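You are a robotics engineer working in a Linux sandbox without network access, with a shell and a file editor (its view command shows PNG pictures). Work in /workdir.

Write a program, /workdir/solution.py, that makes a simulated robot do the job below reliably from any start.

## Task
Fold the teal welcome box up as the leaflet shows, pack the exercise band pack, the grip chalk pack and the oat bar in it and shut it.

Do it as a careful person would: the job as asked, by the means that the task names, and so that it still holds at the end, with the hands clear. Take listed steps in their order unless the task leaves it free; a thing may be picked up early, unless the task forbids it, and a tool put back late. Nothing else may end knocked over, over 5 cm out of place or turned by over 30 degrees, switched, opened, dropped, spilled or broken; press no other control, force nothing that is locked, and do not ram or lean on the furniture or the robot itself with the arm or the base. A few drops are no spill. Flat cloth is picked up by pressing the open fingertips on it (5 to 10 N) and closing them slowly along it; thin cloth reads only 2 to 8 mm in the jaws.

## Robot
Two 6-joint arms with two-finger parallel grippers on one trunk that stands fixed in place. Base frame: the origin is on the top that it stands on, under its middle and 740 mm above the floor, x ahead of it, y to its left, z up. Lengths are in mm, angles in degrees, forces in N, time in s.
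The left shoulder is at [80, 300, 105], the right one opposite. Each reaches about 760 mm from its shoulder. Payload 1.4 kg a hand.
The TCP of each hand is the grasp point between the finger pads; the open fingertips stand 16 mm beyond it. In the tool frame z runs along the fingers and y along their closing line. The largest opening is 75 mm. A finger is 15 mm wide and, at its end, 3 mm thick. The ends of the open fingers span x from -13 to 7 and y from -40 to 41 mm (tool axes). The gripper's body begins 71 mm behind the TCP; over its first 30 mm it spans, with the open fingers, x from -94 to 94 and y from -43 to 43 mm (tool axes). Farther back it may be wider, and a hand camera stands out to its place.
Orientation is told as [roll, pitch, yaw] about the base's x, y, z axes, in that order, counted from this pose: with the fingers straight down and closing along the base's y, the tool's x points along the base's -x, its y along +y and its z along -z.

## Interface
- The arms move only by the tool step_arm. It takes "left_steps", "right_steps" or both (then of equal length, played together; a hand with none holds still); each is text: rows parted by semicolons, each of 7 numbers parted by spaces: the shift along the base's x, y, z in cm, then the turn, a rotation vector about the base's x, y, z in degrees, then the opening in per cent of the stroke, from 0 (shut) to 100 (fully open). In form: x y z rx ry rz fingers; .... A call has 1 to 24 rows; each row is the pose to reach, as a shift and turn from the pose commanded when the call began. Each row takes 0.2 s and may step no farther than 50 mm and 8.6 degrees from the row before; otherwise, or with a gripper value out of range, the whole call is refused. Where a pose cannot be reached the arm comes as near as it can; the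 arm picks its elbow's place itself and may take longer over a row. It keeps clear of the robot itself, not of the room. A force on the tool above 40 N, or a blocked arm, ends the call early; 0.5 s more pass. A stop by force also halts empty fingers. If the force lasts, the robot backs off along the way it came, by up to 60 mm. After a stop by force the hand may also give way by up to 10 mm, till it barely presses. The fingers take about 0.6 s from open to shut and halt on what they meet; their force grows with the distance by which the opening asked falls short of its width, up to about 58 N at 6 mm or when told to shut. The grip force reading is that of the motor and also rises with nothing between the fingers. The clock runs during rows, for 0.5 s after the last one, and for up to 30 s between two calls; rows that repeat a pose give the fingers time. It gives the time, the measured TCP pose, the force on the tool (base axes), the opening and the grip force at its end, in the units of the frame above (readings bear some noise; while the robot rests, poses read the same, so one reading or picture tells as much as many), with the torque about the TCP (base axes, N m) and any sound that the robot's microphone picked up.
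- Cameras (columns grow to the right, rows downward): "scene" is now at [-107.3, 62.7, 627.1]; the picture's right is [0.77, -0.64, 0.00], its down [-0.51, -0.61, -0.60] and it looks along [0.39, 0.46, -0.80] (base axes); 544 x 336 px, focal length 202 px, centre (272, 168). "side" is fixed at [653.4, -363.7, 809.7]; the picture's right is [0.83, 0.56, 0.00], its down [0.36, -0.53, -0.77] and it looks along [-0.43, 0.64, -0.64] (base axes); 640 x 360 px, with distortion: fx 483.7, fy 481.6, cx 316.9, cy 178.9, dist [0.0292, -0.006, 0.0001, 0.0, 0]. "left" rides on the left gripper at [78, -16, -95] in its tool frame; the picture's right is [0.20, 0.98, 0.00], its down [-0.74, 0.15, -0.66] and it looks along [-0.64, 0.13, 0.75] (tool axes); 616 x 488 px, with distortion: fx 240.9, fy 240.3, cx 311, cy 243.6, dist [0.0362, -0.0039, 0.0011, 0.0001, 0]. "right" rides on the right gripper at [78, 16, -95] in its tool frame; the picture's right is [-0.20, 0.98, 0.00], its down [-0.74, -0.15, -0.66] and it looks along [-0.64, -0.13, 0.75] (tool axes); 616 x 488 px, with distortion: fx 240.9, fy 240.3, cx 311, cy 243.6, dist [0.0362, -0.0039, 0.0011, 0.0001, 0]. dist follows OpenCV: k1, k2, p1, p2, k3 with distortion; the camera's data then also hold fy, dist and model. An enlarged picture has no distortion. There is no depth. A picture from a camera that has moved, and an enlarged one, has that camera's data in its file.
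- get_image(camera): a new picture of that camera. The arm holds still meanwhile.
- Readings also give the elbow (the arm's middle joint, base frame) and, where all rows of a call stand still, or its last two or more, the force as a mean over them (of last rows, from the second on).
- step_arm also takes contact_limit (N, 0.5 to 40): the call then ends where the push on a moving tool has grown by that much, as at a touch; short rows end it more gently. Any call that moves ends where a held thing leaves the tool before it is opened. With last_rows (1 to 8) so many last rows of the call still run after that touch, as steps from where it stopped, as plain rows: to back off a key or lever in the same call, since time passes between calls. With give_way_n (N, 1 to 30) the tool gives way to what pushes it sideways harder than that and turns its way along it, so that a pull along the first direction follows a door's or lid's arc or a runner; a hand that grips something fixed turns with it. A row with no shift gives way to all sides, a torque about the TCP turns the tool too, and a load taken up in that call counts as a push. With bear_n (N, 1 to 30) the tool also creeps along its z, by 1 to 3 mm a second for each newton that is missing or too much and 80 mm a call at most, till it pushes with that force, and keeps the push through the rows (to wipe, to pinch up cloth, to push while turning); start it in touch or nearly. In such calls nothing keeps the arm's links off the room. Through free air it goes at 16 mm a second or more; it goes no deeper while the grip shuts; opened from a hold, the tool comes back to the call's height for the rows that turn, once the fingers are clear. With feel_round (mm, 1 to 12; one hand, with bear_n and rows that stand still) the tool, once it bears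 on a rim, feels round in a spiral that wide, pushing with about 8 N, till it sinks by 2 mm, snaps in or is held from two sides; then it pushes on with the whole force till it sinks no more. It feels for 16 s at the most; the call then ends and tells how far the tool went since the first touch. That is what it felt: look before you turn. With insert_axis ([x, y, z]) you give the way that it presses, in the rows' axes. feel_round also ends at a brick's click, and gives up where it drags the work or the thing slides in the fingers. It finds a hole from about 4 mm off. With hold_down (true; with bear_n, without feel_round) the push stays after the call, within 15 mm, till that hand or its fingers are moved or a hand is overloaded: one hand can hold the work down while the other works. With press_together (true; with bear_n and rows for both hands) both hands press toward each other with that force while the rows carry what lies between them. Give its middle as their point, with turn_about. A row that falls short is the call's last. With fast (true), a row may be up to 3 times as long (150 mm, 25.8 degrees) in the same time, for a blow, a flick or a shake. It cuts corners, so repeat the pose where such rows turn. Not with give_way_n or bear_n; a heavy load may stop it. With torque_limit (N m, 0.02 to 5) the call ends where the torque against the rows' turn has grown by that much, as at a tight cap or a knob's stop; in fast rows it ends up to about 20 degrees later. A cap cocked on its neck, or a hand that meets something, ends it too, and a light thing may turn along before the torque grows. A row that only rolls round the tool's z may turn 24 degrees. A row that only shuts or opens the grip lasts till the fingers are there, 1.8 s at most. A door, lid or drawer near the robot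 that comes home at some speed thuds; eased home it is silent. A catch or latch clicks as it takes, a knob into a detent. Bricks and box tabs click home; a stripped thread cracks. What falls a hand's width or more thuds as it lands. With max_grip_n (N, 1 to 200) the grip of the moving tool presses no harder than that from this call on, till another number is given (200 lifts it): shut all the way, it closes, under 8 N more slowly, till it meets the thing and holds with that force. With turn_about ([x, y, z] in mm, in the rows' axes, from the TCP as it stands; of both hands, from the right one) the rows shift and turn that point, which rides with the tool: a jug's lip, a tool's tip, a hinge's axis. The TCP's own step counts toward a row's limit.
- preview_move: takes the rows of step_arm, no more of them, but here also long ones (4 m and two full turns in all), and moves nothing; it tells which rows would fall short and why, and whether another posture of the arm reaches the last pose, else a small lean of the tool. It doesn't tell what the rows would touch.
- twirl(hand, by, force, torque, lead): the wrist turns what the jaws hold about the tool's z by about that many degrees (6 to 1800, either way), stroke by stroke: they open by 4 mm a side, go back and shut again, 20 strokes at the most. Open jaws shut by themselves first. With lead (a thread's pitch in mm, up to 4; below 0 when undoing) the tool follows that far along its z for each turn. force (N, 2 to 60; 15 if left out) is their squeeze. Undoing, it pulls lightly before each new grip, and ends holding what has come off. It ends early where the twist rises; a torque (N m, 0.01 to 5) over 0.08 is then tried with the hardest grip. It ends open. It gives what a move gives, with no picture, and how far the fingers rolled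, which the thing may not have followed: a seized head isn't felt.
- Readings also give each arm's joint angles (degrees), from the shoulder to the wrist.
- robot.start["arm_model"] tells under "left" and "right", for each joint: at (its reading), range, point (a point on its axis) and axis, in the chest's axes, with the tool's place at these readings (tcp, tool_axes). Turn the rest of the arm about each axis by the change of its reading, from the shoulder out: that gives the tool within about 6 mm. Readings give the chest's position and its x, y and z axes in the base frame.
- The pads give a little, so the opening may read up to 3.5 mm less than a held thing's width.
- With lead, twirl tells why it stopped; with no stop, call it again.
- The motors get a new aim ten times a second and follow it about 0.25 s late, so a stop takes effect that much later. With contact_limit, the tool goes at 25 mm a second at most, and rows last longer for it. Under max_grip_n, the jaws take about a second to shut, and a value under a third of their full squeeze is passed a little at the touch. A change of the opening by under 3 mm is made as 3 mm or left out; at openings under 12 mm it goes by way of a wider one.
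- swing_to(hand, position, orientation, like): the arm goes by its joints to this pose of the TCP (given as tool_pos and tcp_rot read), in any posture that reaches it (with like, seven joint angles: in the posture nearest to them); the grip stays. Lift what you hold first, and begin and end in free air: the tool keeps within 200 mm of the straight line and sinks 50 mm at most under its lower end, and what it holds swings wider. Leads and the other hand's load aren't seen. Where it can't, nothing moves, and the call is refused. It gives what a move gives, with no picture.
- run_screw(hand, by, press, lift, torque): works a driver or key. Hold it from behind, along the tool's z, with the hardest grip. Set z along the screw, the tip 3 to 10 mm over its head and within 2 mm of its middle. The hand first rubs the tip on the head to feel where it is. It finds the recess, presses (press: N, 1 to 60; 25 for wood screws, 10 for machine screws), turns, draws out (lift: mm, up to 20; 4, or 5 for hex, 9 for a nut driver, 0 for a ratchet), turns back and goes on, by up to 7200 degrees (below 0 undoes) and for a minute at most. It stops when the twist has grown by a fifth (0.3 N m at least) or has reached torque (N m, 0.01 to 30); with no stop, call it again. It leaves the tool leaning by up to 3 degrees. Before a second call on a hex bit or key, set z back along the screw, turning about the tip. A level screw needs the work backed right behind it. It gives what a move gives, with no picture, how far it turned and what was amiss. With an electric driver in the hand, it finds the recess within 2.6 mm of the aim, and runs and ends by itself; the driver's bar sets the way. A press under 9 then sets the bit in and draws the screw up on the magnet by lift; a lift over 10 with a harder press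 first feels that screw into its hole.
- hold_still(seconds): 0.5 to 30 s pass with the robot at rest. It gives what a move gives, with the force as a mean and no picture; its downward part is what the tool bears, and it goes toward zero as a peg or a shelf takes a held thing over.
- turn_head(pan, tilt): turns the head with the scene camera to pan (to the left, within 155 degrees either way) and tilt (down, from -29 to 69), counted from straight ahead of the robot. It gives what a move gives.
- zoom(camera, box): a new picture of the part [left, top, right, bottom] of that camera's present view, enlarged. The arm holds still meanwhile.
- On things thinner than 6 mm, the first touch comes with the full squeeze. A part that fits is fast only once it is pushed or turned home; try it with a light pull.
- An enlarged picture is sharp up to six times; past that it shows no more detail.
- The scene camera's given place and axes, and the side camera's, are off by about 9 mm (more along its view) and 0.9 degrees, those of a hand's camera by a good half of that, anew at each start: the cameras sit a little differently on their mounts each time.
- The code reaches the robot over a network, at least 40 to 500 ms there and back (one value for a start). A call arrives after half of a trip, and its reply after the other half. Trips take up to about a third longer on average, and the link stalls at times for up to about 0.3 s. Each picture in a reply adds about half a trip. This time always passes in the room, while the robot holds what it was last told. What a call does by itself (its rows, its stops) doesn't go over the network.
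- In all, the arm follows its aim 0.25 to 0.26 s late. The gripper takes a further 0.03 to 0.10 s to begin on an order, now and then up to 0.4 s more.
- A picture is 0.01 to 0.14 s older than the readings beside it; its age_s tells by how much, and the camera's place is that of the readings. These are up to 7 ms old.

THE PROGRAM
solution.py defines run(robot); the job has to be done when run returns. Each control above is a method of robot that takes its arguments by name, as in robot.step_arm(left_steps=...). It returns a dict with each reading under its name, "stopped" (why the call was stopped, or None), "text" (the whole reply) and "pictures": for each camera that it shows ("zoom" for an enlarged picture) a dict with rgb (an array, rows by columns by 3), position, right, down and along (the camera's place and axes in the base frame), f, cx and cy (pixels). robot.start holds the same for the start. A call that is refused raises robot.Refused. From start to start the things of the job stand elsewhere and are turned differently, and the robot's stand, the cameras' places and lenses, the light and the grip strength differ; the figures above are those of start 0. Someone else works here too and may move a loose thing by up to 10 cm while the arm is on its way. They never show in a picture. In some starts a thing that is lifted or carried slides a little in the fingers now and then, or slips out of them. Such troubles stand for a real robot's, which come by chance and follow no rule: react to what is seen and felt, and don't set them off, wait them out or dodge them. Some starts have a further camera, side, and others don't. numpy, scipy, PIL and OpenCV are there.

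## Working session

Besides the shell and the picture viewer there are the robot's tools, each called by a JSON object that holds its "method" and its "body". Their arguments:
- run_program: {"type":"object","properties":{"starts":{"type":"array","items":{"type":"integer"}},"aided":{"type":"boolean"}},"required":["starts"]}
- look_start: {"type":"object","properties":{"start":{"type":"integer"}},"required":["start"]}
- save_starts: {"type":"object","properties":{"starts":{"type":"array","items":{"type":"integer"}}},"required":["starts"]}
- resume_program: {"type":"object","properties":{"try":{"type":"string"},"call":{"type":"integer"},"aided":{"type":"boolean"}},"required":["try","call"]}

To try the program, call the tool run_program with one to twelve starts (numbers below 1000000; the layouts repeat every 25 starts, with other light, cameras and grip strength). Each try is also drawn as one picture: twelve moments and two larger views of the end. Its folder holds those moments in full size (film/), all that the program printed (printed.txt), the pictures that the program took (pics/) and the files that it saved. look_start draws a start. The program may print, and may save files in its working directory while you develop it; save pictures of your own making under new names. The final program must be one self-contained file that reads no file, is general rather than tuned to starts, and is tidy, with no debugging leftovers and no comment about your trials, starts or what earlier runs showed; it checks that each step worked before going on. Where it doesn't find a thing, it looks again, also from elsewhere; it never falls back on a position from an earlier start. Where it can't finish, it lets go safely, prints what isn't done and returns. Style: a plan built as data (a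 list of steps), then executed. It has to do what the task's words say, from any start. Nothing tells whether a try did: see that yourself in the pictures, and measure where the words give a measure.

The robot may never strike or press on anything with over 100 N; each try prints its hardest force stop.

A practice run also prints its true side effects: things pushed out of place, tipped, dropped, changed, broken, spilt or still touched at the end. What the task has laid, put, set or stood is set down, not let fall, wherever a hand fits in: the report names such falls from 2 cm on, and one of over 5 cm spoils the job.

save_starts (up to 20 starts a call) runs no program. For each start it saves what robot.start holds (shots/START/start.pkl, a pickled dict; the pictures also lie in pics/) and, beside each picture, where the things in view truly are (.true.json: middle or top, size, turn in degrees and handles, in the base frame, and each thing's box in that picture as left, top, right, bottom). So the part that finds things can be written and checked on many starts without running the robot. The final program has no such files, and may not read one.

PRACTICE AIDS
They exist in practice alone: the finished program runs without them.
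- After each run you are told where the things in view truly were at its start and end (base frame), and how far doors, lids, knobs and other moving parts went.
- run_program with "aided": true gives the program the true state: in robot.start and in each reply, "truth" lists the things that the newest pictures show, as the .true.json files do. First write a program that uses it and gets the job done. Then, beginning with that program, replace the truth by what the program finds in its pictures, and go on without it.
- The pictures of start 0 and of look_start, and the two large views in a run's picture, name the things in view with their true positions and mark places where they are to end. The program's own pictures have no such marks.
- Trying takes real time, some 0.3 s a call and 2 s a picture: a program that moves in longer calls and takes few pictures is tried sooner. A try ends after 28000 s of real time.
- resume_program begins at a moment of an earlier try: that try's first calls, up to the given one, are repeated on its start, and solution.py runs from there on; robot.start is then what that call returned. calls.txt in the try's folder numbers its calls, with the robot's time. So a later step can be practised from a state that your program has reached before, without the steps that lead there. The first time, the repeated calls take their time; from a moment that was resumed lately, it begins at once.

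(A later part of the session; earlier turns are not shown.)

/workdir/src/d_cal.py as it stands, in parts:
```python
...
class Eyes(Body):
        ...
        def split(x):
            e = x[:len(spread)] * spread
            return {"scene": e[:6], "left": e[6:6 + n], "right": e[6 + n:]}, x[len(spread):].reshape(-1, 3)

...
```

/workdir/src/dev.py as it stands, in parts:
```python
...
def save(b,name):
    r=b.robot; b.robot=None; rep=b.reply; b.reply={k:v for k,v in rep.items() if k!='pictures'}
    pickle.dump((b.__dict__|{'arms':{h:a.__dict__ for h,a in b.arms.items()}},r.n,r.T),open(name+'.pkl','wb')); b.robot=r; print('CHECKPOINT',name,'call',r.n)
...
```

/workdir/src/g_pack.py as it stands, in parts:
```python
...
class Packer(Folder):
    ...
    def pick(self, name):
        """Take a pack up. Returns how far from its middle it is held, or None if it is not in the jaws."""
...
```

```bash
cd /workdir && cat tools/step.py tools/off.py tools/dry.py tools/mont.py && ls runs/062_start6 runs/062_start6/pics | head -40
```

```text
import sys,re,glob
run,starts,steps=sys.argv[1],sys.argv[2].split(','),[int(k) for k in sys.argv[3].split(',')]; pat=sys.argv[4] if len(sys.argv)>4 else '.'; W=int(sys.argv[5]) if len(sys.argv)>5 else 170
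fs=sorted(glob.glob(f'/workdir/runs/{run}_start*/printed.txt'),key=lambda f:int(re.search(r'start(\d+)',f)[1])) if starts==['all'] else [f'/workdir/runs/{run}_start{s}/printed.txt' for s in starts]
for f in fs:
    k=None; print('==',f.split('/')[3])
    for l in open(f):
        m=re.match(r'STEP (\d+)',l)
        if m: k=int(m[1]); continue
        if k in steps and l.strip() and re.search(pat,l) and not l.startswith(('CHECKPOINT','  File')): print(re.sub(r'\[ +','[',re.sub(r' +',' ',l.strip()))[:W])
import pickle,sys,glob
src=''.join(open(f).read() for f in sorted(glob.glob('/workdir/src/[a-z]_*.py'))+['/workdir/src/dev.py'])
exec(src)
class Fake: pass
def fake(n=0):
    r=Fake(); r.start=pickle.load(open(f'/workdir/shots/{n}/start.pkl','rb')); b=Hands(r); b.box=vec(236,0,0); return b
def F(**k):
    d={}
    for n,v in k.items():
        n=n.replace('_',' ')
        if n in PANELS: d[n]=v
        else: d['left '+n]=d['right '+n]=v
    return d
def saved(path,cls=None):
    r=Fake(); r.start={}; r.Refused=Exception; return restore(cls or Hands,r,'/workdir/runs/'+path)
import json
from PIL import Image
def loadpic(b,png):
    c=json.load(open(png[:-4]+'.json')); c={k:(np.array(v) if isinstance(v,list) else v) for k,v in c.items()}; c['rgb']=np.array(Image.open(png).convert('RGB'))
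    return placed(c,*b.head_camera(c))
def overlay(cam,box,folds,balls=np.zeros((0,4)),s=2):
    im=cv2.resize(cam['rgb'],None,fx=s,fy=s,interpolation=cv2.INTER_CUBIC); v=in_box(cam,box)
    for u in project(v,rim_points(folds,seen_rims(v,folds,balls))[0]): cv2.circle(im,tuple(np.round(u*s-.5).astype(int)),1,(255,0,0),-1)
    return im
def tipfor(name,folds,point,lean):
    R,t=panel_pose(name,folds); n=R@EZ; A=pointing(*lean)
    return R@vec(*point,0)+t-n*(6.5*abs(n@A[:,0])+3*abs(n@A[:,1]))
def rooms(b,hand,q,grip,folds,skip=18):
    p,R=b.arms[hand].tip(q); H=hand_points(hand,grip*.75); H=H[H[:,2]<-skip]; W=H@R.T+p
    on=np.where(W[:,0]<EDGE+3,W[:,2],np.hypot(W[:,0]-EDGE,np.maximum(W[:,2],0))).min()
    P=(W-[*b.box[:2],0])@rot_z(b.box[2]); best=(1e9,'',0)
    for name in PANELS:
        R,t=panel_pose(name,folds); Q=(P-t)@R; u,v=np.clip(Q[:,:2]*2+600.5,0,1199).astype(int).T
        d=np.hypot(OUTSIDE[name][v,u]+np.maximum(np.abs(Q[:,:2]).max(1)-300,0),Q[:,2]-1.5)-1.5; i=d.argmin()
        if d[i]<best[0]: best=(d[i],name,H[i])
    own,limbs=b.arms[hand].spheres(q); d=card_room((np.vstack([own[-2:],limbs[-4:]])[:,:3]-[*b.box[:2],0])@rot_z(b.box[2]),folds)-36
    if d<best[0]: best=(d,'ARM',(0,0,0))
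    return best,on
def span(b,hand,key,foldlist,cont=False,skip=18):
    p,R,g,_=b.keyed(*key); a=b.arms[hand]; q,m=a.solve(p,R) if cont else a.reach(p,R); a.aim=q
    rs=[rooms(b,hand,q,g or 0,f,skip) for f in foldlist]
    print(hand[0],np.round(key[0]).astype(int),'q',np.round(q).astype(int),'MISS%.0f'%m if m>1 else '','clr%.0f'%b.clearance(hand,q),'T%.0f'%rs[0][1],
      ' '.join('%.0f%s'%(r[0][0],'(%s@%d,%d,%d)'%(''.join(w[:2] for w in r[0][1].split()),*r[0][2]) if r[0][0]<8 else '') for r in rs))
exec(open('/workdir/tools/off.py').read())
import collections
def look(*a,**k): pass
def items(b): return ''
W=collections.defaultdict(lambda:[0,999,999,999])
_line=Arm.line
def where():
    f=sys._getframe(2); names=[]
    while f:
        n=f.f_code.co_name
        if n not in ('move','play','line','line2','go','go_to','swing','sweep','follow','<module>','<listcomp>','<dictcomp>','attempt','dry','where'): names.append(n)
        f=f.f_back
    return '<'.join(names[:2])
def line2(s,poses,*a,**k):
    rows=_line(s,poses,*a,**k)
    m=np.linalg.norm(s.tip(rows[-1][0])[0]-poses[-1][0])+0.7*np.linalg.norm(rotvec(s.tip(rows[-1][0])[1]@poses[-1][1].T))
    w=W[where()+':'+s.hand[0]]; w[0]=max(w[0],m); return rows
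Arm.line=line2
class Dry(Job):
    def play(s,free=False,**rows):
        rows={h:r for h,r in rows.items() if h in HANDS}
        for k in range(max(len(r) for r in rows.values())):
            for h,r in rows.items():
                a=s.arms[h]; a.aim,a.grip,a.push=r[min(k,len(r)-1)]; a.q=a.told=a.aim
            for h in rows:
                a=s.arms[h]; w=W[where()+':'+h[0]]; w[1]=min(w[1],s.clearance(h,a.aim)); w[3]=min(w[3],np.minimum(a.aim-a.lo,a.hi-a.aim).min())
                if s.box is not None: w[2]=min(w[2],s.limb_room(h,a.aim,s.box))
        for h in rows: s.reply[h+'_ft_force']=-s.arms[h].push; s.reply[h+'_finger_gap']=s.arms[h].grip*.75
    def observe(s,*a,**k): pass
    def face(s,*a): pass
    def dwell(s,*a): pass
    def trim(s,*a,**k): pass
    def anchor(s,*a): pass
def dry(path,box,action,*args):
    b=saved(path,Dry)
    if box is not None: b.box=np.array(box,float)
    try: action(b,*args); return b,''
    except Trouble as e: return b,str(e)
def report(show=lambda w:w[0]>2 or w[1]<25 or w[2]<10):
    print('   ',' ; '.join('%s miss%.0f clr%.0f limb%.0f'%(k,*w[:3]) for k,w in W.items() if show(w))); W.clear()
import sys,glob
from PIL import Image, ImageDraw
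# mont.py run pattern cols width [first last]
run=sys.argv[1]; pat=sys.argv[2] if len(sys.argv)>2 else '*'; cols=int(sys.argv[3]) if len(sys.argv)>3 else 3; W=int(sys.argv[4]) if len(sys.argv)>4 else 544
if run=='last': run=sorted(glob.glob('runs/*'))[-1]
elif not run.startswith('runs'): run=sorted(glob.glob('runs/'+run+'*'))[-1]
fs=[]
for p in pat.split(','): fs+=glob.glob(f'{run}/{p}') if '.' in p else glob.glob(f'{run}/pics/*{p}*.png')
fs=sorted(f for f in set(fs) if '/000_' not in f)
if len(sys.argv)>5: fs=eval('fs['+sys.argv[5]+']')
ims=[Image.open(f).convert('RGB') for f in fs]; ims=[i.resize((W,int(i.height*W/i.width)),Image.LANCZOS) for i in ims]
rows=[ims[i:i+cols] for i in range(0,len(ims),cols)]
im=Image.new('RGB',(W*min(cols,len(ims)),sum(max(i.height for i in r) for r in rows))); y=0;k=0
for r in rows:
    for j,i in enumerate(r):
        ImageDraw.Draw(i).text((3,3),fs[k].split('/')[-1][:-4],fill=(255,255,0)); k+=1
        im.paste(i,(j*W,y))
    y+=max(i.height for i in r)
im.save('tmp/m.png'); print(run,len(fs),im.size)
runs/062_start6:
calls.txt
fail.pkl
film
film.png
pics
printed.txt
s0.pkl
s1.pkl
s2.pkl
s3.pkl
s4.pkl
s5.pkl
s6.pkl
s7.pkl
solution.py

runs/062_start6/pics:
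000_left.json
000_left.png
000_right.json
000_right.png
000_scene.json
000_scene.png
000_side.json
000_side.png
003_scene.json
003_scene.png
004_zoom.json
004_zoom.png
022_scene.json
022_scene.png
023_zoom.json
023_zoom.png
038_scene.json
038_scene.png
039_zoom.json
039_zoom.png
051_scene.json
051_scene.png
```

```bash
cd /workdir && python3 tools/step.py 062 8,9 11,12 '.' 230
```

```text
== 062_start8
seen #387 [273.8 -6.9 -3.9] 241/264 l=-2(0.3,2/4) t=2(0.8,42/48) | box 284,-10,2 y-5 t0 bw?=89 fw?=90 lbe?=90 lfe=90 liw?=89 low=90 lwt=90 rbe=90 rfe=90 riw=92 row=90 rwt=88
exerc [284. -4. 12.] y-95 t0 grip [289. -13. 29.] y-94 t0 oat b [289. -16. 45.] y-95 t0
tuck held #394 r[53.2 44.8 183.9] F[-3.2 1.3 -0.6] g2.1
sweep 13 f2.0 lag-3.7 #397 l[46.3 113.2 125.9] F[4.1 1.7 1.1] g0.0
sweep 50 f1.5 lag4.6 #398 l[37.1 104.5 127.6] F[6.2 1.7 2.3] g0.0
sweep 86 f2.3 lag4.1 #399 l[25.7 88. 127.6] F[4. 5.2 1.1] g0.0
sweep 123 f3.7 lag-0.8 #400 l[36.7 70.9 129.7] F[2.3 7.4 1.9] g0.0
sweep 160 f3.4 lag-13.7 #401 l[58.3 60.3 130.8] F[-3.1 9.8 2.3] g0.0
seen #409 [258. -15.4 -4.3] 243/261 l=-3(0.3,3/5) t=-0(0.9,44/48) lw=50(0.9,27/27) | box 268,-19,2 y-6 t0 bw?=90 fw?=90 lbe?=90 lfe=90 liw?=89 llw=49 low=90 lwt=90 rbe=90 rfe=90 riw=92 row=90 rwt=88
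tuck held #413 l[55.3 36.2 188.2] F[2.8 -2.2 5.2] g2.1
sweep 13 f2.0 lag-2.9 #416 r[47.3 112.2 123.9] F[4.5 0.6 -0.5] g0.0
sweep 50 f1.6 lag3.4 #417 r[32.8 106.7 124.3] F[4.7 3.8 0.6] g0.0
sweep 86 f2.3 lag-0.6 #418 r[14.1 83.9 124.5] F[2.9 2.8 1.1] g0.0
sweep 123 f2.1 lag-0.4 #419 r[18. 59.1 124.8] F[0.7 1.7 0.5] g0.0
sweep 160 f2.0 lag-5.1 #420 r[41.8 40.1 128. ] F[-2.6 3.3 -1.6] g0.0
crease 28 #425 l[24. 39. 185.] F[-1.4 -1.5 7.3] g2.1
crease 56 #426 l[23.1 37.2 178. ] F[-0.5 -0.1 5.2] g2.1
crease 84 #427 l[22.7 39.7 164.3] F[-0.4 -0.3 5.9] g2.1
seen #433 [257.7 -16.3 -4.5] 230/269 l=-0(0.2,0/3) t=46(0.5,63/71) lw=50(0.9,26/26) rw=90(12.0,0/14) | box 268,-19,2 y-6 t0 bw?=90 fw?=90 lbe?=90 lfe=90 liw?=89 llw=49 low=90 lwt=90 l?=2 rbe=90 rfe=90 riw=92 rlw=98 row=90 rwt=88 t
touch #441 l[21.5 1.8 200. ] F[2.1 -1.4 2.7] g0.0
sweep 9 f2.5 lag-3.7 #442 l[-6.5 4.5 178.1] F[2.2 -2. 3.7] g0.0
sweep 12 f2.0 lag5.3 #443 l[-7.6 4.8 162.9] F[1. -1.7 4.2] g0.0
sweep 16 f3.0 lag3.5 #444 l[-2.1 4.9 149.3] F[0.7 -2.3 4.4] g0.0
sweep 16 f4.0 lag1.8 #445 l[-0.5 4.2 148.5] F[0.9 -2.5 4.6] g0.0
shut 17 lag [1.4 8.2] f [4. 1.2] #446 l[-2.6 4.1 146.2] F[0.7 -1.7 4.2] g0.0 r[49.6 2.1 85.3] F[4.7 1. 0.8] g0.0
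shut 26 lag [-4.8 -1.9] f [2.7 1.1] #447 l[-14.4 5. 124.1] F[-0.6 0.4 2.2] g0.0 r[45.2 1.1 84.3] F[6.8 0.9 1.4] g0.0
shut 36 lag [-4.9 -5.3] f [2. 0.4] #448 l[-24.8 8.3 107.5] F[0.1 0.3 0.9] g0.0 r[33.1 0.5 77.9] F[4. -0.2 -0.2] g0.0
shut 46 lag [-5. -2.2] f [2. -0.1] #449 l[-30.8 5.6 96.1] F[0.3 -0.6 0.7] g0.0 r[25.4 -1.1 73. ] F[4.9 0.5 -0.7] g0.0
shut 54 lag [-6.5 3.5] f [2. -0.2] #450 l[-32.6 2.4 89.3] F[0.9 -0.4 1.5] g0.0 r[22.9 -3.5 66.9] F[4.6 0.5 0.1] g0.0
shut 60 lag [-7.1 2. ] f [2. -0.5] #451 l[-34.5 2.6 78.6] F[1.2 0.6 1.1] g0.0 r[23. -5.9 60.3] F[4.5 2.1 0.2] g0.0
shut 66 lag [-8.5 5. ] f [2. -0.4] #452 l[-35.8 0.4 72.1] F[0.3 0.5 0.8] g0.0 r[23.3 -6.5 57. ] F[4.4 0.5 0.1] g0.0
shut 70 lag [-9. 5.2] f [2. -0.4] #453 l[-38. 0.3 65.5] F[1. -0.3 0.9] g0.0 r[23.8 -8.2 50.8] F[2.9 0.8 0.6] g0.0
shut 72 lag [-8.7 4.2] f [2. -0.5] #454 l[-39.5 0.2 61.2] F[1.2 0.6 1.5] g0.0 r[25.7 -8.6 49.2] F[3.6 1.2 0.2] g0.0
in #455 r[25.2 8.3 49.2] F[3.7 -1.4 -0.2] g0.0
lid #456 r[28.1 10.2 42.7] F[3.2 -0.9 0.4] g0.0
lid #457 r[34.5 12.2 33.2] F[1.7 0.5 0.2] g0.0
lid #458 r[42.1 14. 24.7] F[0.7 -1.4 1.3] g0.0
tight swing left -0.29375245085942403 [np.float64(4.266072216339267), np.float64(67.99027014626647)] 15
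ANCHOR left [-0.6 -1.7 0.9 0.7 -0.5 0.1]
seen #464 [256.3 -19.9 -5. ] 29/220 l=89(9.6,8/61) | box 235,-16,2 y-10 t0 bw?=91 fw?=90 lbe?=90 lfe=90 liw?=89 llw=49 low=90 lwt=90 rbe=90 rfe=90 riw=92 rlw=97 row=90 rwt=88 tf?=62
9#362 box 284,-10,2 y-5 t0 | 10#383 box 284,-10,2 y-5 t0 | 11#433 box 268,-19,2 y-6 t0 | 12#464 box 235,-16,2 y-10 t0
box 235,-16,2 y-10 t0 bw?=91 fw?=90 lbe?=90 lfe=90 liw?=89 llw=49 low=90 lwt=90 rbe=90 rfe=90 riw=92 rlw=97 row=90 rwt=88 tf?=62 exerc [235. -9. 12.] y-99 t0 grip [242. -18. 29.] y-99 t0 oat b [242. -21. 45.] y-99 t0
== 062_start9
seen #384 [265.7 5.3 -3.6] 238/273 l=-2(0.3,2/4) t=1(0.8,43/48) | box 272,5,2 y-3 t0 bw?=89 fw?=90 lbe?=90 lfe=90 liw=92 low=90 lwt=87 rbe=90 rfe=90 riw=91 row=90 rwt=88
exerc [277. 11. 12.] y-93 t0 grip [275. 8. 29.] y-93 t0 oat b [274. 12. 45.] y-93 t0
tuck held #391 r[53.6 35.7 187.4] F[1.9 0.4 5.7] g2.1
sweep 13 f2.0 lag-2.6 #394 l[46.9 115.5 122.7] F[4.8 1. 1.1] g0.0
sweep 50 f1.6 lag1.8 #395 l[29.3 107.4 123.1] F[4.5 3.3 0.6] g0.0
sweep 86 f2.0 lag0.7 #396 l[12.3 85.3 122.7] F[2. 3.1 1.2] g0.0
sweep 123 f2.2 lag2.4 #397 l[16.1 61.1 123.7] F[1.6 2. 0.9] g0.0
sweep 160 f2.9 lag-1.2 #398 l[38.8 43.3 123.6] F[-2.4 1.2 0. ] g0.0
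seen #406 [265.5 5.1 -3.4] 226/262 l=-1(0.4,2/6) t=-1(1.2,44/48) lw=98(0.6,15/15) | box 272,5,2 y-3 t0 bw?=90 fw?=90 lbe=90 lfe=90 liw=92 llw?=97 low=90 lwt=87 rbe=90 rfe=90 riw=91 row=90 rwt=88
tuck held #413 l[58.1 36.4 188.3] F[2.1 0.3 8.3] g2.1
sweep 13 f2.0 lag2.9 #416 r[52.9 114.2 121.1] F[6.5 1.2 0.7] g0.0
sweep 50 f2.4 lag-1.0 #417 r[27.8 105. 122.3] F[4.4 2.7 0.2] g0.0
sweep 86 f2.2 lag-1.0 #418 r[15. 83.5 123.9] F[2.1 2.4 2.2] g0.0
sweep 123 f1.9 lag0.2 #419 r[20. 61.1 123.3] F[0.4 0.4 1.5] g0.0
sweep 160 f1.9 lag-1.6 #420 r[40. 45.4 123.4] F[-1.4 3.7 -2.1] g0.0
crease 28 #425 l[24.9 39. 185.6] F[-0.2 -0.7 7.3] g2.1
crease 56 #426 l[22.1 36.2 178.1] F[0.4 -1.1 6.1] g2.1
crease 84 #427 l[20.5 35.8 164.4] F[0.6 -0.9 6.4] g2.1
seen #433 [266.6 3.6 -3.6] 239/273 l=-1(0.2,3/5) t=48(0.5,63/72) lw=98(0.6,15/15) rw=94(0.6,13/13) | box 273,3,2 y-3 t0 bw?=90 fw?=90 lbe=90 lfe=90 liw=92 llw?=96 low=90 lwt=87 rbe=90 rfe=90 riw=91 rlw=93 row=90 rwt=88 tf?=47
touch #442 l[24.7 3.3 198.6] F[2.7 -1.8 2.9] g0.0
sweep 9 f2.5 lag-5.4 #443 l[-6.1 5.1 176.2] F[1.6 -2.4 3.3] g0.0
sweep 12 f1.8 lag5.4 #444 l[-6.7 4.2 163.2] F[1.1 -1.5 5.8] g0.0
sweep 16 f3.0 lag2.9 #445 l[-1.6 4.3 148.9] F[0.1 -1.4 5.2] g0.0
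sweep 16 f4.0 lag2.8 #446 l[-1. 4.3 149.3] F[0.5 -0.3 5.1] g0.0
sweep 16 f5.0 lag2.8 #447 l[-1. 4.3 149.3] F[0.2 0.1 5.1] g0.0
shut 17 lag [1.6 7.7] f [5.2 1.2] #448 l[-3.1 4.2 146.1] F[1.3 -1.5 3.7] g0.0 r[50.5 2.1 81.5] F[6. 0.7 1.1] g0.0
shut 26 lag [-3.8 3.5] f [3.9 1.5] #449 l[-11.8 4.2 128.9] F[-0.6 -0.6 5.2] g0.0 r[46.6 1.2 80.7] F[4.9 1.1 -0.1] g0.0
shut 36 lag [-7.5 -10.6] f [2. -0.1] #450 l[-25. 8.7 101.7] F[0.2 -0.1 2.1] g0.0 r[32.9 -0.2 74.6] F[4.5 1.2 0.3] g0.0
shut 46 lag [-5.5 0. ] f [2. -0.6] #451 l[-29.7 2.3 98. ] F[0.9 -0.2 1.7] g0.0 r[25. -3. 69.3] F[5.1 1.7 0.3] g0.0
shut 54 lag [-5.8 1.9] f [2. -1.1] #452 l[-33.5 2. 87.8] F[0.8 0.3 1.6] g0.0 r[19.8 -8.1 60.7] F[5. 0.8 -0.2] g0.0
shut 60 lag [-7. 3.6] f [2. -1.3] #453 l[-34.5 0.3 80.1] F[0.3 -0.1 2. ] g0.0 r[19.9 -8.4 60.5] F[4.8 2.1 2.2] g0.0
shut 66 lag [-8. 6.9] f [2. -0.9] #454 l[-36.4 -0.7 73.9] F[0.5 -0.7 1.1] g0.0 r[19.8 -8.4 58.9] F[5.3 1.1 2.6] g0.0
shut 70 lag [-7.7 3.7] f [2. -1.2] #455 l[-39.2 0.7 64.1] F[0.1 -0.5 2.1] g0.0 r[20.9 -14.9 47.8] F[2.7 -0.1 0. ] g0.0
shut 72 lag [-8.9 5.5] f [2. -1.2] #456 l[-39.3 -0.7 62.4] F[1.1 -0. 1.3] g0.0 r[22. -15.5 45.2] F[2.4 0.1 0.9] g0.0
in #457 r[22.5 15.5 44.9] F[1.4 -1.3 -0.5] g0.0
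lid #458 r[25.2 18.3 38.6] F[2.3 -0.8 0.4] g0.0
lid #459 r[29.5 23.1 25.3] F[1.4 -0.4 0.6] g0.0
lid #460 r[36.9 25.7 17.7] F[1.5 -0.2 0.5] g0.0
ANCHOR right [-0.4 -0.6 0.6 2.6 -0. 0.9]
seen #466 [259.6 1.9 -10.2] 45/241 l=89(9.8,2/65) | box 237,6,2 y-10 t0 bw?=91 fw?=90 lbe=90 lfe=90 liw=92 llw=96 low=90 lwt=87 l?=5 rbe=90 rfe?=90 riw=91 rlw=92 row=90 rwt=88 tf?=66
9#356 box 272,5,2 y-3 t0 bw | 10#380 box 272,5,2 y-3 t0 bw | 11#433 box 273,3,2 y-3 t0 bw | 12#466 box 237,6,2 y-10 t0 b
box 237,6,2 y-10 t0 bw?=91 fw?=90 lbe=90 lfe=90 liw=92 llw=96 low=90 lwt=87 l?=5 rbe=90 rfe?=90 riw=91 rlw=92 row=90 rwt=88 tf?=66 exerc [243. 12. 12.] y-98 t0 grip [241. 10. 29.] y-99 t0 oat b [241. 14. 45.] y-99 t0
```

```bash
cd /workdir && python3 tools/step.py 062 4,6,11 6,7 'seen|roll 1[3-8]|squeeze|press|SOUND|STOP|under|down|before|sweep 92|upright' 250 | sed 's/box \([0-9,-]*\) y/\1 y/' | cut -c1-250
```

```text
== 062_start4
seen #218 [277.1 -1.4 -0.7] 190/255 f=91(0.4,53/55) b=69(0.4,0/3) | 279,4,2 y0 t0 bw=68 fw=90 lbe=93 lfe=92 rbe=95 rfe=92
before #224 l[-18.6 227.1 5.7] F[1. 0.6 -2. ] g0.0
under #225 l[-16.4 199.4 4.2] F[1.8 2.5 -1.7] g0.0
down #227 l[-13.8 198.4 2.8] F[2.3 5.1 -0.7] g0.0
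sweep 92 f0.6 lag0.2 #231 l[2. 116.9 102.4] F[-2.4 2.4 -1.1] g60.4
sweep 92 f2.7 lag3.9 #233 l[-0.5 66.6 59. ] F[0.8 0. 3.8] g69.5
sweep 92 f3.0 lag1.3 #234 l[-0.2 66.6 56.4] F[1.4 -0.7 3.2] g69.5
seen #238 [278.9 -3.7 -2.6] 125/196 f=83(0.4,63/71) b=69(1.8,0/3) l=-1(2.7,0/2) | 281,2,2 y-2 t0 bw?=68 fw=83 lbe=94 lfe=92 liw=21 low=79 lwt=66 rbe=95 rfe=88
upright #246 r[54.2 66.9 72.2] F[1.9 1.5 6.3] g2.3
roll 134 #249 l[-6.5 73. 24.4] F[-1.7 1.6 0.5] g46.9
roll 149 #250 l[-6.2 73.3 18.8] F[-1.5 1.6 0.4] g35.1
STOP call 251 stopped in row 3 (left hand): the held thing left the tool; the commanded pose is now the
roll 164 #253 l[-6.6 78.7 16.8] F[-1.9 2.5 7.8] g21.3
roll 180 #254 l[-5.7 83.3 16.7] F[-4.3 3.4 6.1] g12.0
squeeze 0 #255 l[-6. 84.6 16.3] F[-2.8 3.6 2.5] g8.6
press #267 l[0.6 68.2 60. ] F[-2.3 -2.7 18.7] g0.0
seen #270 [275.3 -3.9 -3.5] 215/317 f=84(0.3,70/77) b=81(0.7,2/8) l=-4(1.3,2/4) | 277,2,2 y-3 t0 bw?=78 fw?=84 lbe?=94 lfe=92 liw=59 low=51 lwt=51 rbe=94 rfe=88
seen #275 [282.8 -11.4 -2.3] 193/233 f=93(0.4,62/64) b=92(0.1,0/3) | 285,-5,2 y-1 t0 bw=90 fw=92 lbe=142 lfe=92 liw=67 low=69 lwt=50 rbe=94 rfe=88
before #280 r[-18.1 226.8 4.6] F[0. 1.2 -2.8] g0.0
under #281 r[-20.7 199.1 3.2] F[2.2 5.9 2.6] g0.0
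down #283 r[-18.6 197.3 3.3] F[1.1 4.1 0.6] g0.0
sweep 92 f0.0 lag-2.0 #287 r[5.1 114.6 102.7] F[-1.1 2.3 -1.5] g58.3
sweep 92 f0.0 lag-3.9 #289 r[-4.1 69.9 51.2] F[-0.5 0.8 1.9] g68.2
roll 134 #292 r[-12.6 82.9 14.2] F[-0.7 2.6 -0.7] g46.4
roll 149 #293 r[-10.6 82. 10.9] F[-0.2 3.1 -1.8] g35.3
roll 164 #294 r[-6. 78.9 9. ] F[0.3 -3.6 0.4] g22.4
roll 180 #295 r[-7. 78. 8.4] F[-0.6 1.5 0.7] g9.1
squeeze 0 #296 r[-6.2 82.7 8.7] F[-0.3 3.3 0.2] g2.5
press #309 r[-21.9 88.3 27.4] F[0.6 -0.3 2.4] g0.0
seen #312 [271.9 -8.4 -6.6] 26/258 f=93(1.4,11/70) b=92(1.5,0/0) l=-3(2.2,0/4) | 275,-4,2 y-13 t0 bw?=76 fw?=84 lbe?=94 lfe=92 liw=59 low=51 lwt=50 rbe=94 rfe=87
== 062_start6
seen #228 [278. -0.1 -2.6] 178/256 f=91(0.4,54/57) b=67(0.4,0/3) | 286,0,2 y-2 t0 bw=66 fw=91 lbe=94 lfe=89 rbe=98 rfe=88
before #232 l[-18.7 226.3 6. ] F[-3.2 -1.1 -0.1] g0.0
under #233 l[-16.4 201.5 0.7] F[2.7 3.4 -1.1] g0.0
down #235 l[-14.5 201.1 -0.6] F[2.6 4.9 -1. ] g0.0
sweep 92 f0.0 lag-2.2 #239 l[4.3 114.4 103.5] F[-1.6 1.7 -1.2] g58.4
sweep 92 f0.0 lag-0.0 #241 l[-5. 68.8 55.1] F[0.9 1.5 1.8] g69.6
seen #245 [287.8 -14.1 -7.8] 112/197 f=83(0.4,51/71) b=68(1.5,1/3) l=-1(2.4,0/2) | 296,-12,2 y-6 t0 bw?=66 fw=83 lbe=94 lfe=89 low=3 rbe=98 rfe=88
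upright #250 r[53.5 67.1 76.1] F[3.9 0.4 4.7] g2.0
roll 134 #253 l[-16.3 82.8 15.3] F[-1.7 2.7 -0.5] g46.5
roll 149 #254 l[-13.6 82. 11.6] F[-0.9 3.2 -0.8] g34.6
roll 164 #255 l[-7.5 81. 7.6] F[1.2 -2.7 -0.7] g21.8
roll 180 #256 l[-9.8 84.8 6.1] F[-0.3 2.5 -2.2] g9.6
squeeze 0 #257 l[-10. 84.7 9. ] F[-0.8 2.5 -0.5] g2.0
press #269 l[-21.4 92. 25.8] F[0.3 -0.8 2.5] g0.0
seen #272 [274.4 -9.7 -1.6] 201/319 f=83(0.4,61/80) b=79(0.8,0/4) l=-4(1.3,1/4) | 283,-9,2 y0 t0 bw?=76 fw?=83 lbe?=94 lfe=82 low=4 rbe=98 rfe=88
seen #277 [271.8 -12.1 -2.9] 151/224 f=91(0.4,50/53) b=76(0.3,0/2) | 280,-11,2 y-1 t0 bw=74 fw=91 lbe=94 lfe=82 low=4 rbe?=98 rfe=88
before #280 r[-18.3 226.2 6. ] F[-0.3 1.6 0.6] g0.0
STOP call 281 stopped in row 2 (right hand): the force on the tool passed its limit at 40 N (the reading
under #281 r[-15.4 213. 6.5] F[-0.4 -0.9 -0.2] g0.0
down #283 r[-15.6 213.6 5.9] F[0.1 -0.8 1.2] g0.0
sweep 92 f1.4 lag0.4 #287 r[-0.2 117. 102.1] F[-2.3 2.9 -0.8] g61.1
sweep 92 f2.7 lag-3.1 #289 r[-5.7 76.6 52.2] F[0.1 0.7 3.9] g71.0
roll 134 #292 r[-8.4 70.1 22.6] F[-0.4 1.3 -0.7] g46.5
STOP call 294 stopped in row 1 (right hand): the held thing left the tool; the commanded pose is now the
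roll 149 #295 r[-7.6 74.6 22.9] F[-0.1 0.3 0. ] g36.0
roll 164 #297 r[-7.7 79. 22.8] F[-4.1 0.7 12.2] g25.1
roll 180 #298 r[-7.2 85.8 21.8] F[-5.7 2.8 9.2] g11.2
squeeze 0 #299 r[-7. 87.3 21.3] F[-4.9 6.5 7.9] g8.2
press #312 r[-2.7 84.5 61.4] F[-2.3 -0.5 21.2] g0.0
seen #315 [268.6 -4.5 -5.3] 122/280 f=79(0.5,48/86) b=77(0.8,0/4) l=-4(1.3,2/4) | 277,-3,2 y-4 t0 bw?=74 fw?=78 lbe?=94 lfe=72 low=4 rbe=87 rfe=88 riw=70 row=46 rwt=32
== 062_start11
seen #222 [275.4 -0.7 -0.2] 195/254 f=91(0.4,53/55) b=69(0.4,0/2) | 282,1,2 y1 t0 bw=68 fw=91 lbe=91 lfe=94 rbe=96 rfe=96
before #225 l[-18.4 226.2 4.9] F[-0.6 0.8 0.8] g0.0
under #226 l[-19.2 198.9 3. ] F[2.4 2.9 0.4] g0.0
down #228 l[-16.3 198.7 1.9] F[0.7 3.4 -1.2] g0.0
sweep 92 f0.3 lag1.2 #232 l[1.5 117.8 101.3] F[-2.2 1.7 -1.1] g60.7
sweep 92 f1.9 lag1.7 #234 l[-1. 68.7 56.8] F[0.2 0.2 3. ] g69.7
seen #238 [270. -3.5 0.3] 127/183 f=83(0.4,64/69) b=69(2.7,0/0) l=-0(2.8,0/2) | 276,0,2 y1 t0 bw=68 fw=83 lbe=91 lfe=94 liw=22 low=82 lwt=62 rbe=96 rfe=96
upright #246 r[52.4 66.7 71.5] F[1.5 2.4 4.6] g2.3
roll 134 #249 l[-6.9 71.3 24.4] F[0. 2.3 0.9] g46.4
roll 149 #250 l[-6.8 74.4 18.5] F[-0.3 2.2 -0.3] g32.8
roll 164 #251 l[-6.3 79.9 16.1] F[-1.3 -0.2 5.4] g22.1
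roll 180 #252 l[-6.4 83.5 16.4] F[-3.3 2.8 4.9] g12.1
squeeze 0 #253 l[-6.3 84.8 16. ] F[-2.4 4.1 2.7] g8.5
press #266 l[-4.5 79.6 60.9] F[-1.4 -0.8 20.3] g0.0
seen #269 [265.1 -1.3 0.1] 274/313 f=84(0.3,75/76) b=87(0.5,1/4) l=-1(0.7,2/4) | 271,1,2 y1 t0 bw?=85 fw?=84 lbe=90 lfe=90 liw=109 low=90 lwt=70 rbe?=96 rfe=96
seen #274 [262.7 -2.6 -0.1] 173/234 f=90(0.4,60/61) b=83(0.2,0/3) | 269,0,2 y1 t0 bw=82 fw=91 lbe=90 lfe=90 liw=108 low=90 lwt=70 rbe=96 rfe=96
before #277 r[-17.6 225.7 5.1] F[-0.1 0.9 1.1] g0.0
under #278 r[-18.7 198. 4.2] F[1.7 3.5 -0.7] g0.0
down #280 r[-18.6 197.8 4. ] F[1.9 3.8 1.1] g0.0
sweep 92 f0.4 lag-0.6 #284 r[1.2 116. 101.4] F[-1.8 0.9 -0.6] g60.8
sweep 92 f3.0 lag-3.0 #286 r[-3.7 73.1 52.2] F[0.5 1.6 3.3] g70.6
roll 134 #289 r[-7.5 70.5 25.4] F[-0.6 2. 3.1] g46.8
STOP call 290 stopped in row 3 (right hand): the held thing left the tool; the commanded pose is now the
roll 149 #292 r[-6.9 74.3 22.7] F[-1.1 4. 10.4] g33.5
roll 164 #293 r[-5.3 79.9 23.6] F[-4.4 0.8 12.1] g24.5
roll 180 #294 r[-5.1 85.1 22. ] F[-5.3 5.2 11.3] g12.4
squeeze 0 #295 r[-4.7 86.7 21.8] F[-4.3 5.7 9.5] g8.5
press #308 r[-2.4 67.8 59.1] F[-2.6 -1.9 18.7] g0.0
seen #311 [295.7 -3.1 -6.7] 138/265 f=80(0.4,69/85) b=79(0.7,3/5) l=-3(1.2,2/4) | 302,0,2 y-6 t0 bw?=77 fw?=81 lbe?=89 lfe=86 liw=63 low=51 lwt=49 rbe=96 rfe=92 riw=69 row=52 rwt=32
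```

```bash
cd /workdir && ls runs/062_start6/pics runs/062_start4/pics runs/062_start11/pics | grep png | tr '\n' ' '; python3 - <<'E'
from PIL import Image, ImageDraw
import glob
fs=[]
for s,ns in ((6,(228,245,272)),(4,(218,238,270)),(11,(222,238,269))):
    for n in ns:
        fs.append((s,n,sorted(glob.glob(f'/workdir/runs/062_start{s}/pics/{n:03d}_zoom.png')+glob.glob(f'/workdir/runs/062_start{s}/pics/{n+1:03d}_zoom.png')+glob.glob(f'/workdir/runs/062_start{s}/pics/{n-1:03d}_zoom.png'))))
im=Image.new('RGB',(3*560,3*346))
for k,(s,n,f) in enumerate(fs):
    if f:
        i=Image.open(f[0]).convert('RGB').resize((560,346)); ImageDraw.Draw(i).text((3,3),f'{s} {n}',fill=(255,255,0)); im.paste(i,(k%3*560,k//3*346))
im.save('/workdir/tmp/m.png')
E
```

```text
000_left.png 000_right.png 000_scene.png 000_side.png 003_scene.png 004_zoom.png 018_scene.png 019_zoom.png 035_scene.png 036_zoom.png 051_scene.png 052_zoom.png 054_zoom.png 056_zoom.png 059_left.png 061_left.png 064_left.png 066_left.png 069_left.png 071_left.png 075_left.png 080_right.png 083_right.png 085_right.png 088_right.png 090_right.png 092_right.png 095_right.png 100_scene.png 101_zoom.png 113_scene.png 114_zoom.png 170_zoom.png 181_scene.png 182_zoom.png 200_zoom.png 212_zoom.png 216_zoom.png 236_zoom.png 248_zoom.png 252_zoom.png 258_zoom.png 274_zoom.png 307_zoom.png 313_zoom.png 352_zoom.png 354_left.png 356_left.png 364_zoom.png 378_left.png 380_left.png 387_zoom.png 401_left.png 403_left.png 412_zoom.png 426_scene.png 427_zoom.png 428_zoom.png 000_left.png 000_right.png 000_scene.png 000_side.png 003_scene.png 004_zoom.png 020_scene.png 021_zoom.png 037_scene.png 038_zoom.png 051_scene.png 052_zoom.png 054_zoom.png 056_zoom.png 059_left.png 061_left.png 064_left.png 066_left.png 068_left.png 071_left.png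 073_left.png 077_right.png 080_right.png 082_right.png 085_right.png 087_right.png 090_right.png 093_right.png 096_scene.png 097_zoom.png 108_scene.png 109_zoom.png 166_zoom.png 176_scene.png 177_zoom.png 195_zoom.png 207_zoom.png 212_zoom.png 233_zoom.png 245_zoom.png 249_zoom.png 255_zoom.png 276_zoom.png 310_zoom.png 315_zoom.png 354_zoom.png 356_left.png 359_left.png 367_zoom.png 378_left.png 380_left.png 388_zoom.png 402_left.png 404_left.png 413_zoom.png 424_scene.png 425_zoom.png 433_zoom.png 000_left.png 000_right.png 000_scene.png 000_side.png 003_scene.png 004_zoom.png 022_scene.png 023_zoom.png 038_scene.png 039_zoom.png 051_scene.png 052_zoom.png 054_zoom.png 056_zoom.png 059_left.png 061_left.png 064_left.png 066_left.png 068_left.png 071_left.png 073_left.png 078_right.png 081_right.png 083_right.png 086_right.png 088_right.png 091_right.png 093_right.png 098_scene.png 099_zoom.png 111_scene.png 112_zoom.png 167_zoom.png 178_scene.png 179_zoom.png 187_scene.png 188_zoom.png 206_zoom.png 218_zoom.png 223_zoom.png 243_zoom.png 255_zoom.png 259_zoom.png 264_zoom.png 282_zoom.png 311_zoom.png 316_zoom.png 356_zoom.png 359_left.png 361_left.png 367_zoom.png 
```

View /workdir/tmp/m.png

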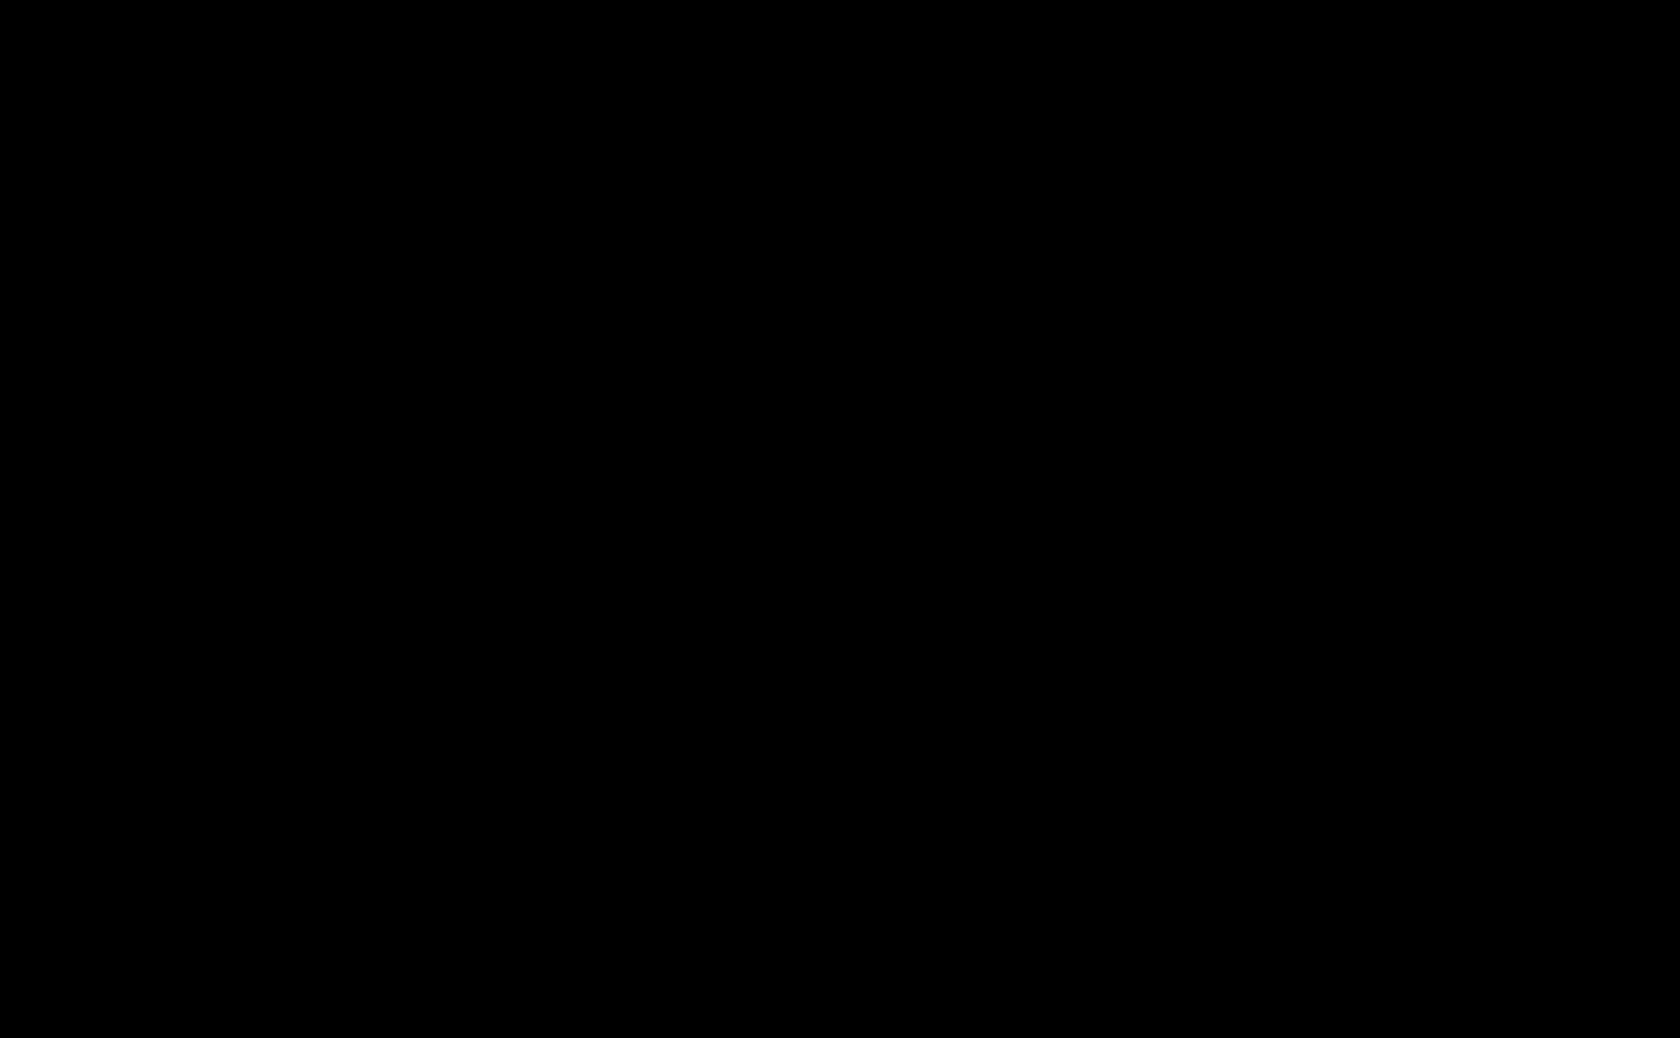

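```bash
cd /workdir && cat > tools/pick.py <<'E'
import sys,glob
from PIL import Image, ImageDraw
# pick.py cols width run_start:nums ...
cols,W=int(sys.argv[1]),int(sys.argv[2]); fs=[]
for a in sys.argv[3:]:
    r,ns=a.split(':'); r=r.replace('_','_start')
    for n in ns.split(','): fs+=[(a.split(':')[0]+' '+n,f) for f in sorted(glob.glob(f'/workdir/runs/{r}/pics/{int(n):03d}_*.png'))]
ims=[Image.open(f).convert('RGB') for _,f in fs]; ims=[i.resize((W,int(i.height*W/i.width)),Image.LANCZOS) for i in ims]
rows=[ims[i:i+cols] for i in range(0,len(ims),cols)]
im=Image.new('RGB',(W*min(cols,len(ims)),sum(max(i.height for i in r) for r in rows))); y=k=0
for r in rows:
    for j,i in enumerate(r): ImageDraw.Draw(i).text((3,3),fs[k][0],fill=(255,255,0)); k+=1; im.paste(i,(j*W,y))
    y+=max(i.height for i in r)
im.save('/workdir/tmp/m.png'); print(len(fs),im.size)
E
python3 tools/pick.py 3 500 062_6:264,282,311 062_4:255,276,310 062_11:258,274,307; sed -n '255,275p' runs/062_start11/calls.txt | cut -c1-150
```

```text
9 (1500, 924)
255 490.6 s step_arm
256 492.4 s step_arm
257 493.7 s step_arm
258 499.4 s step_arm
259 503.9 s step_arm
260 504.9 s step_arm
261 505.6 s step_arm
262 506.4 s step_arm
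263 507.2 s step_arm
264 508.1 s step_arm
265 508.9 s step_arm
266 509.6 s step_arm
267 511.0 s step_arm
268 517.3 s step_arm
269 517.4 s zoom
270 522.1 s step_arm
271 524.3 s step_arm
272 525.5 s step_arm
273 526.2 s step_arm
274 526.3 s zoom
275 528.6 s step_arm
```

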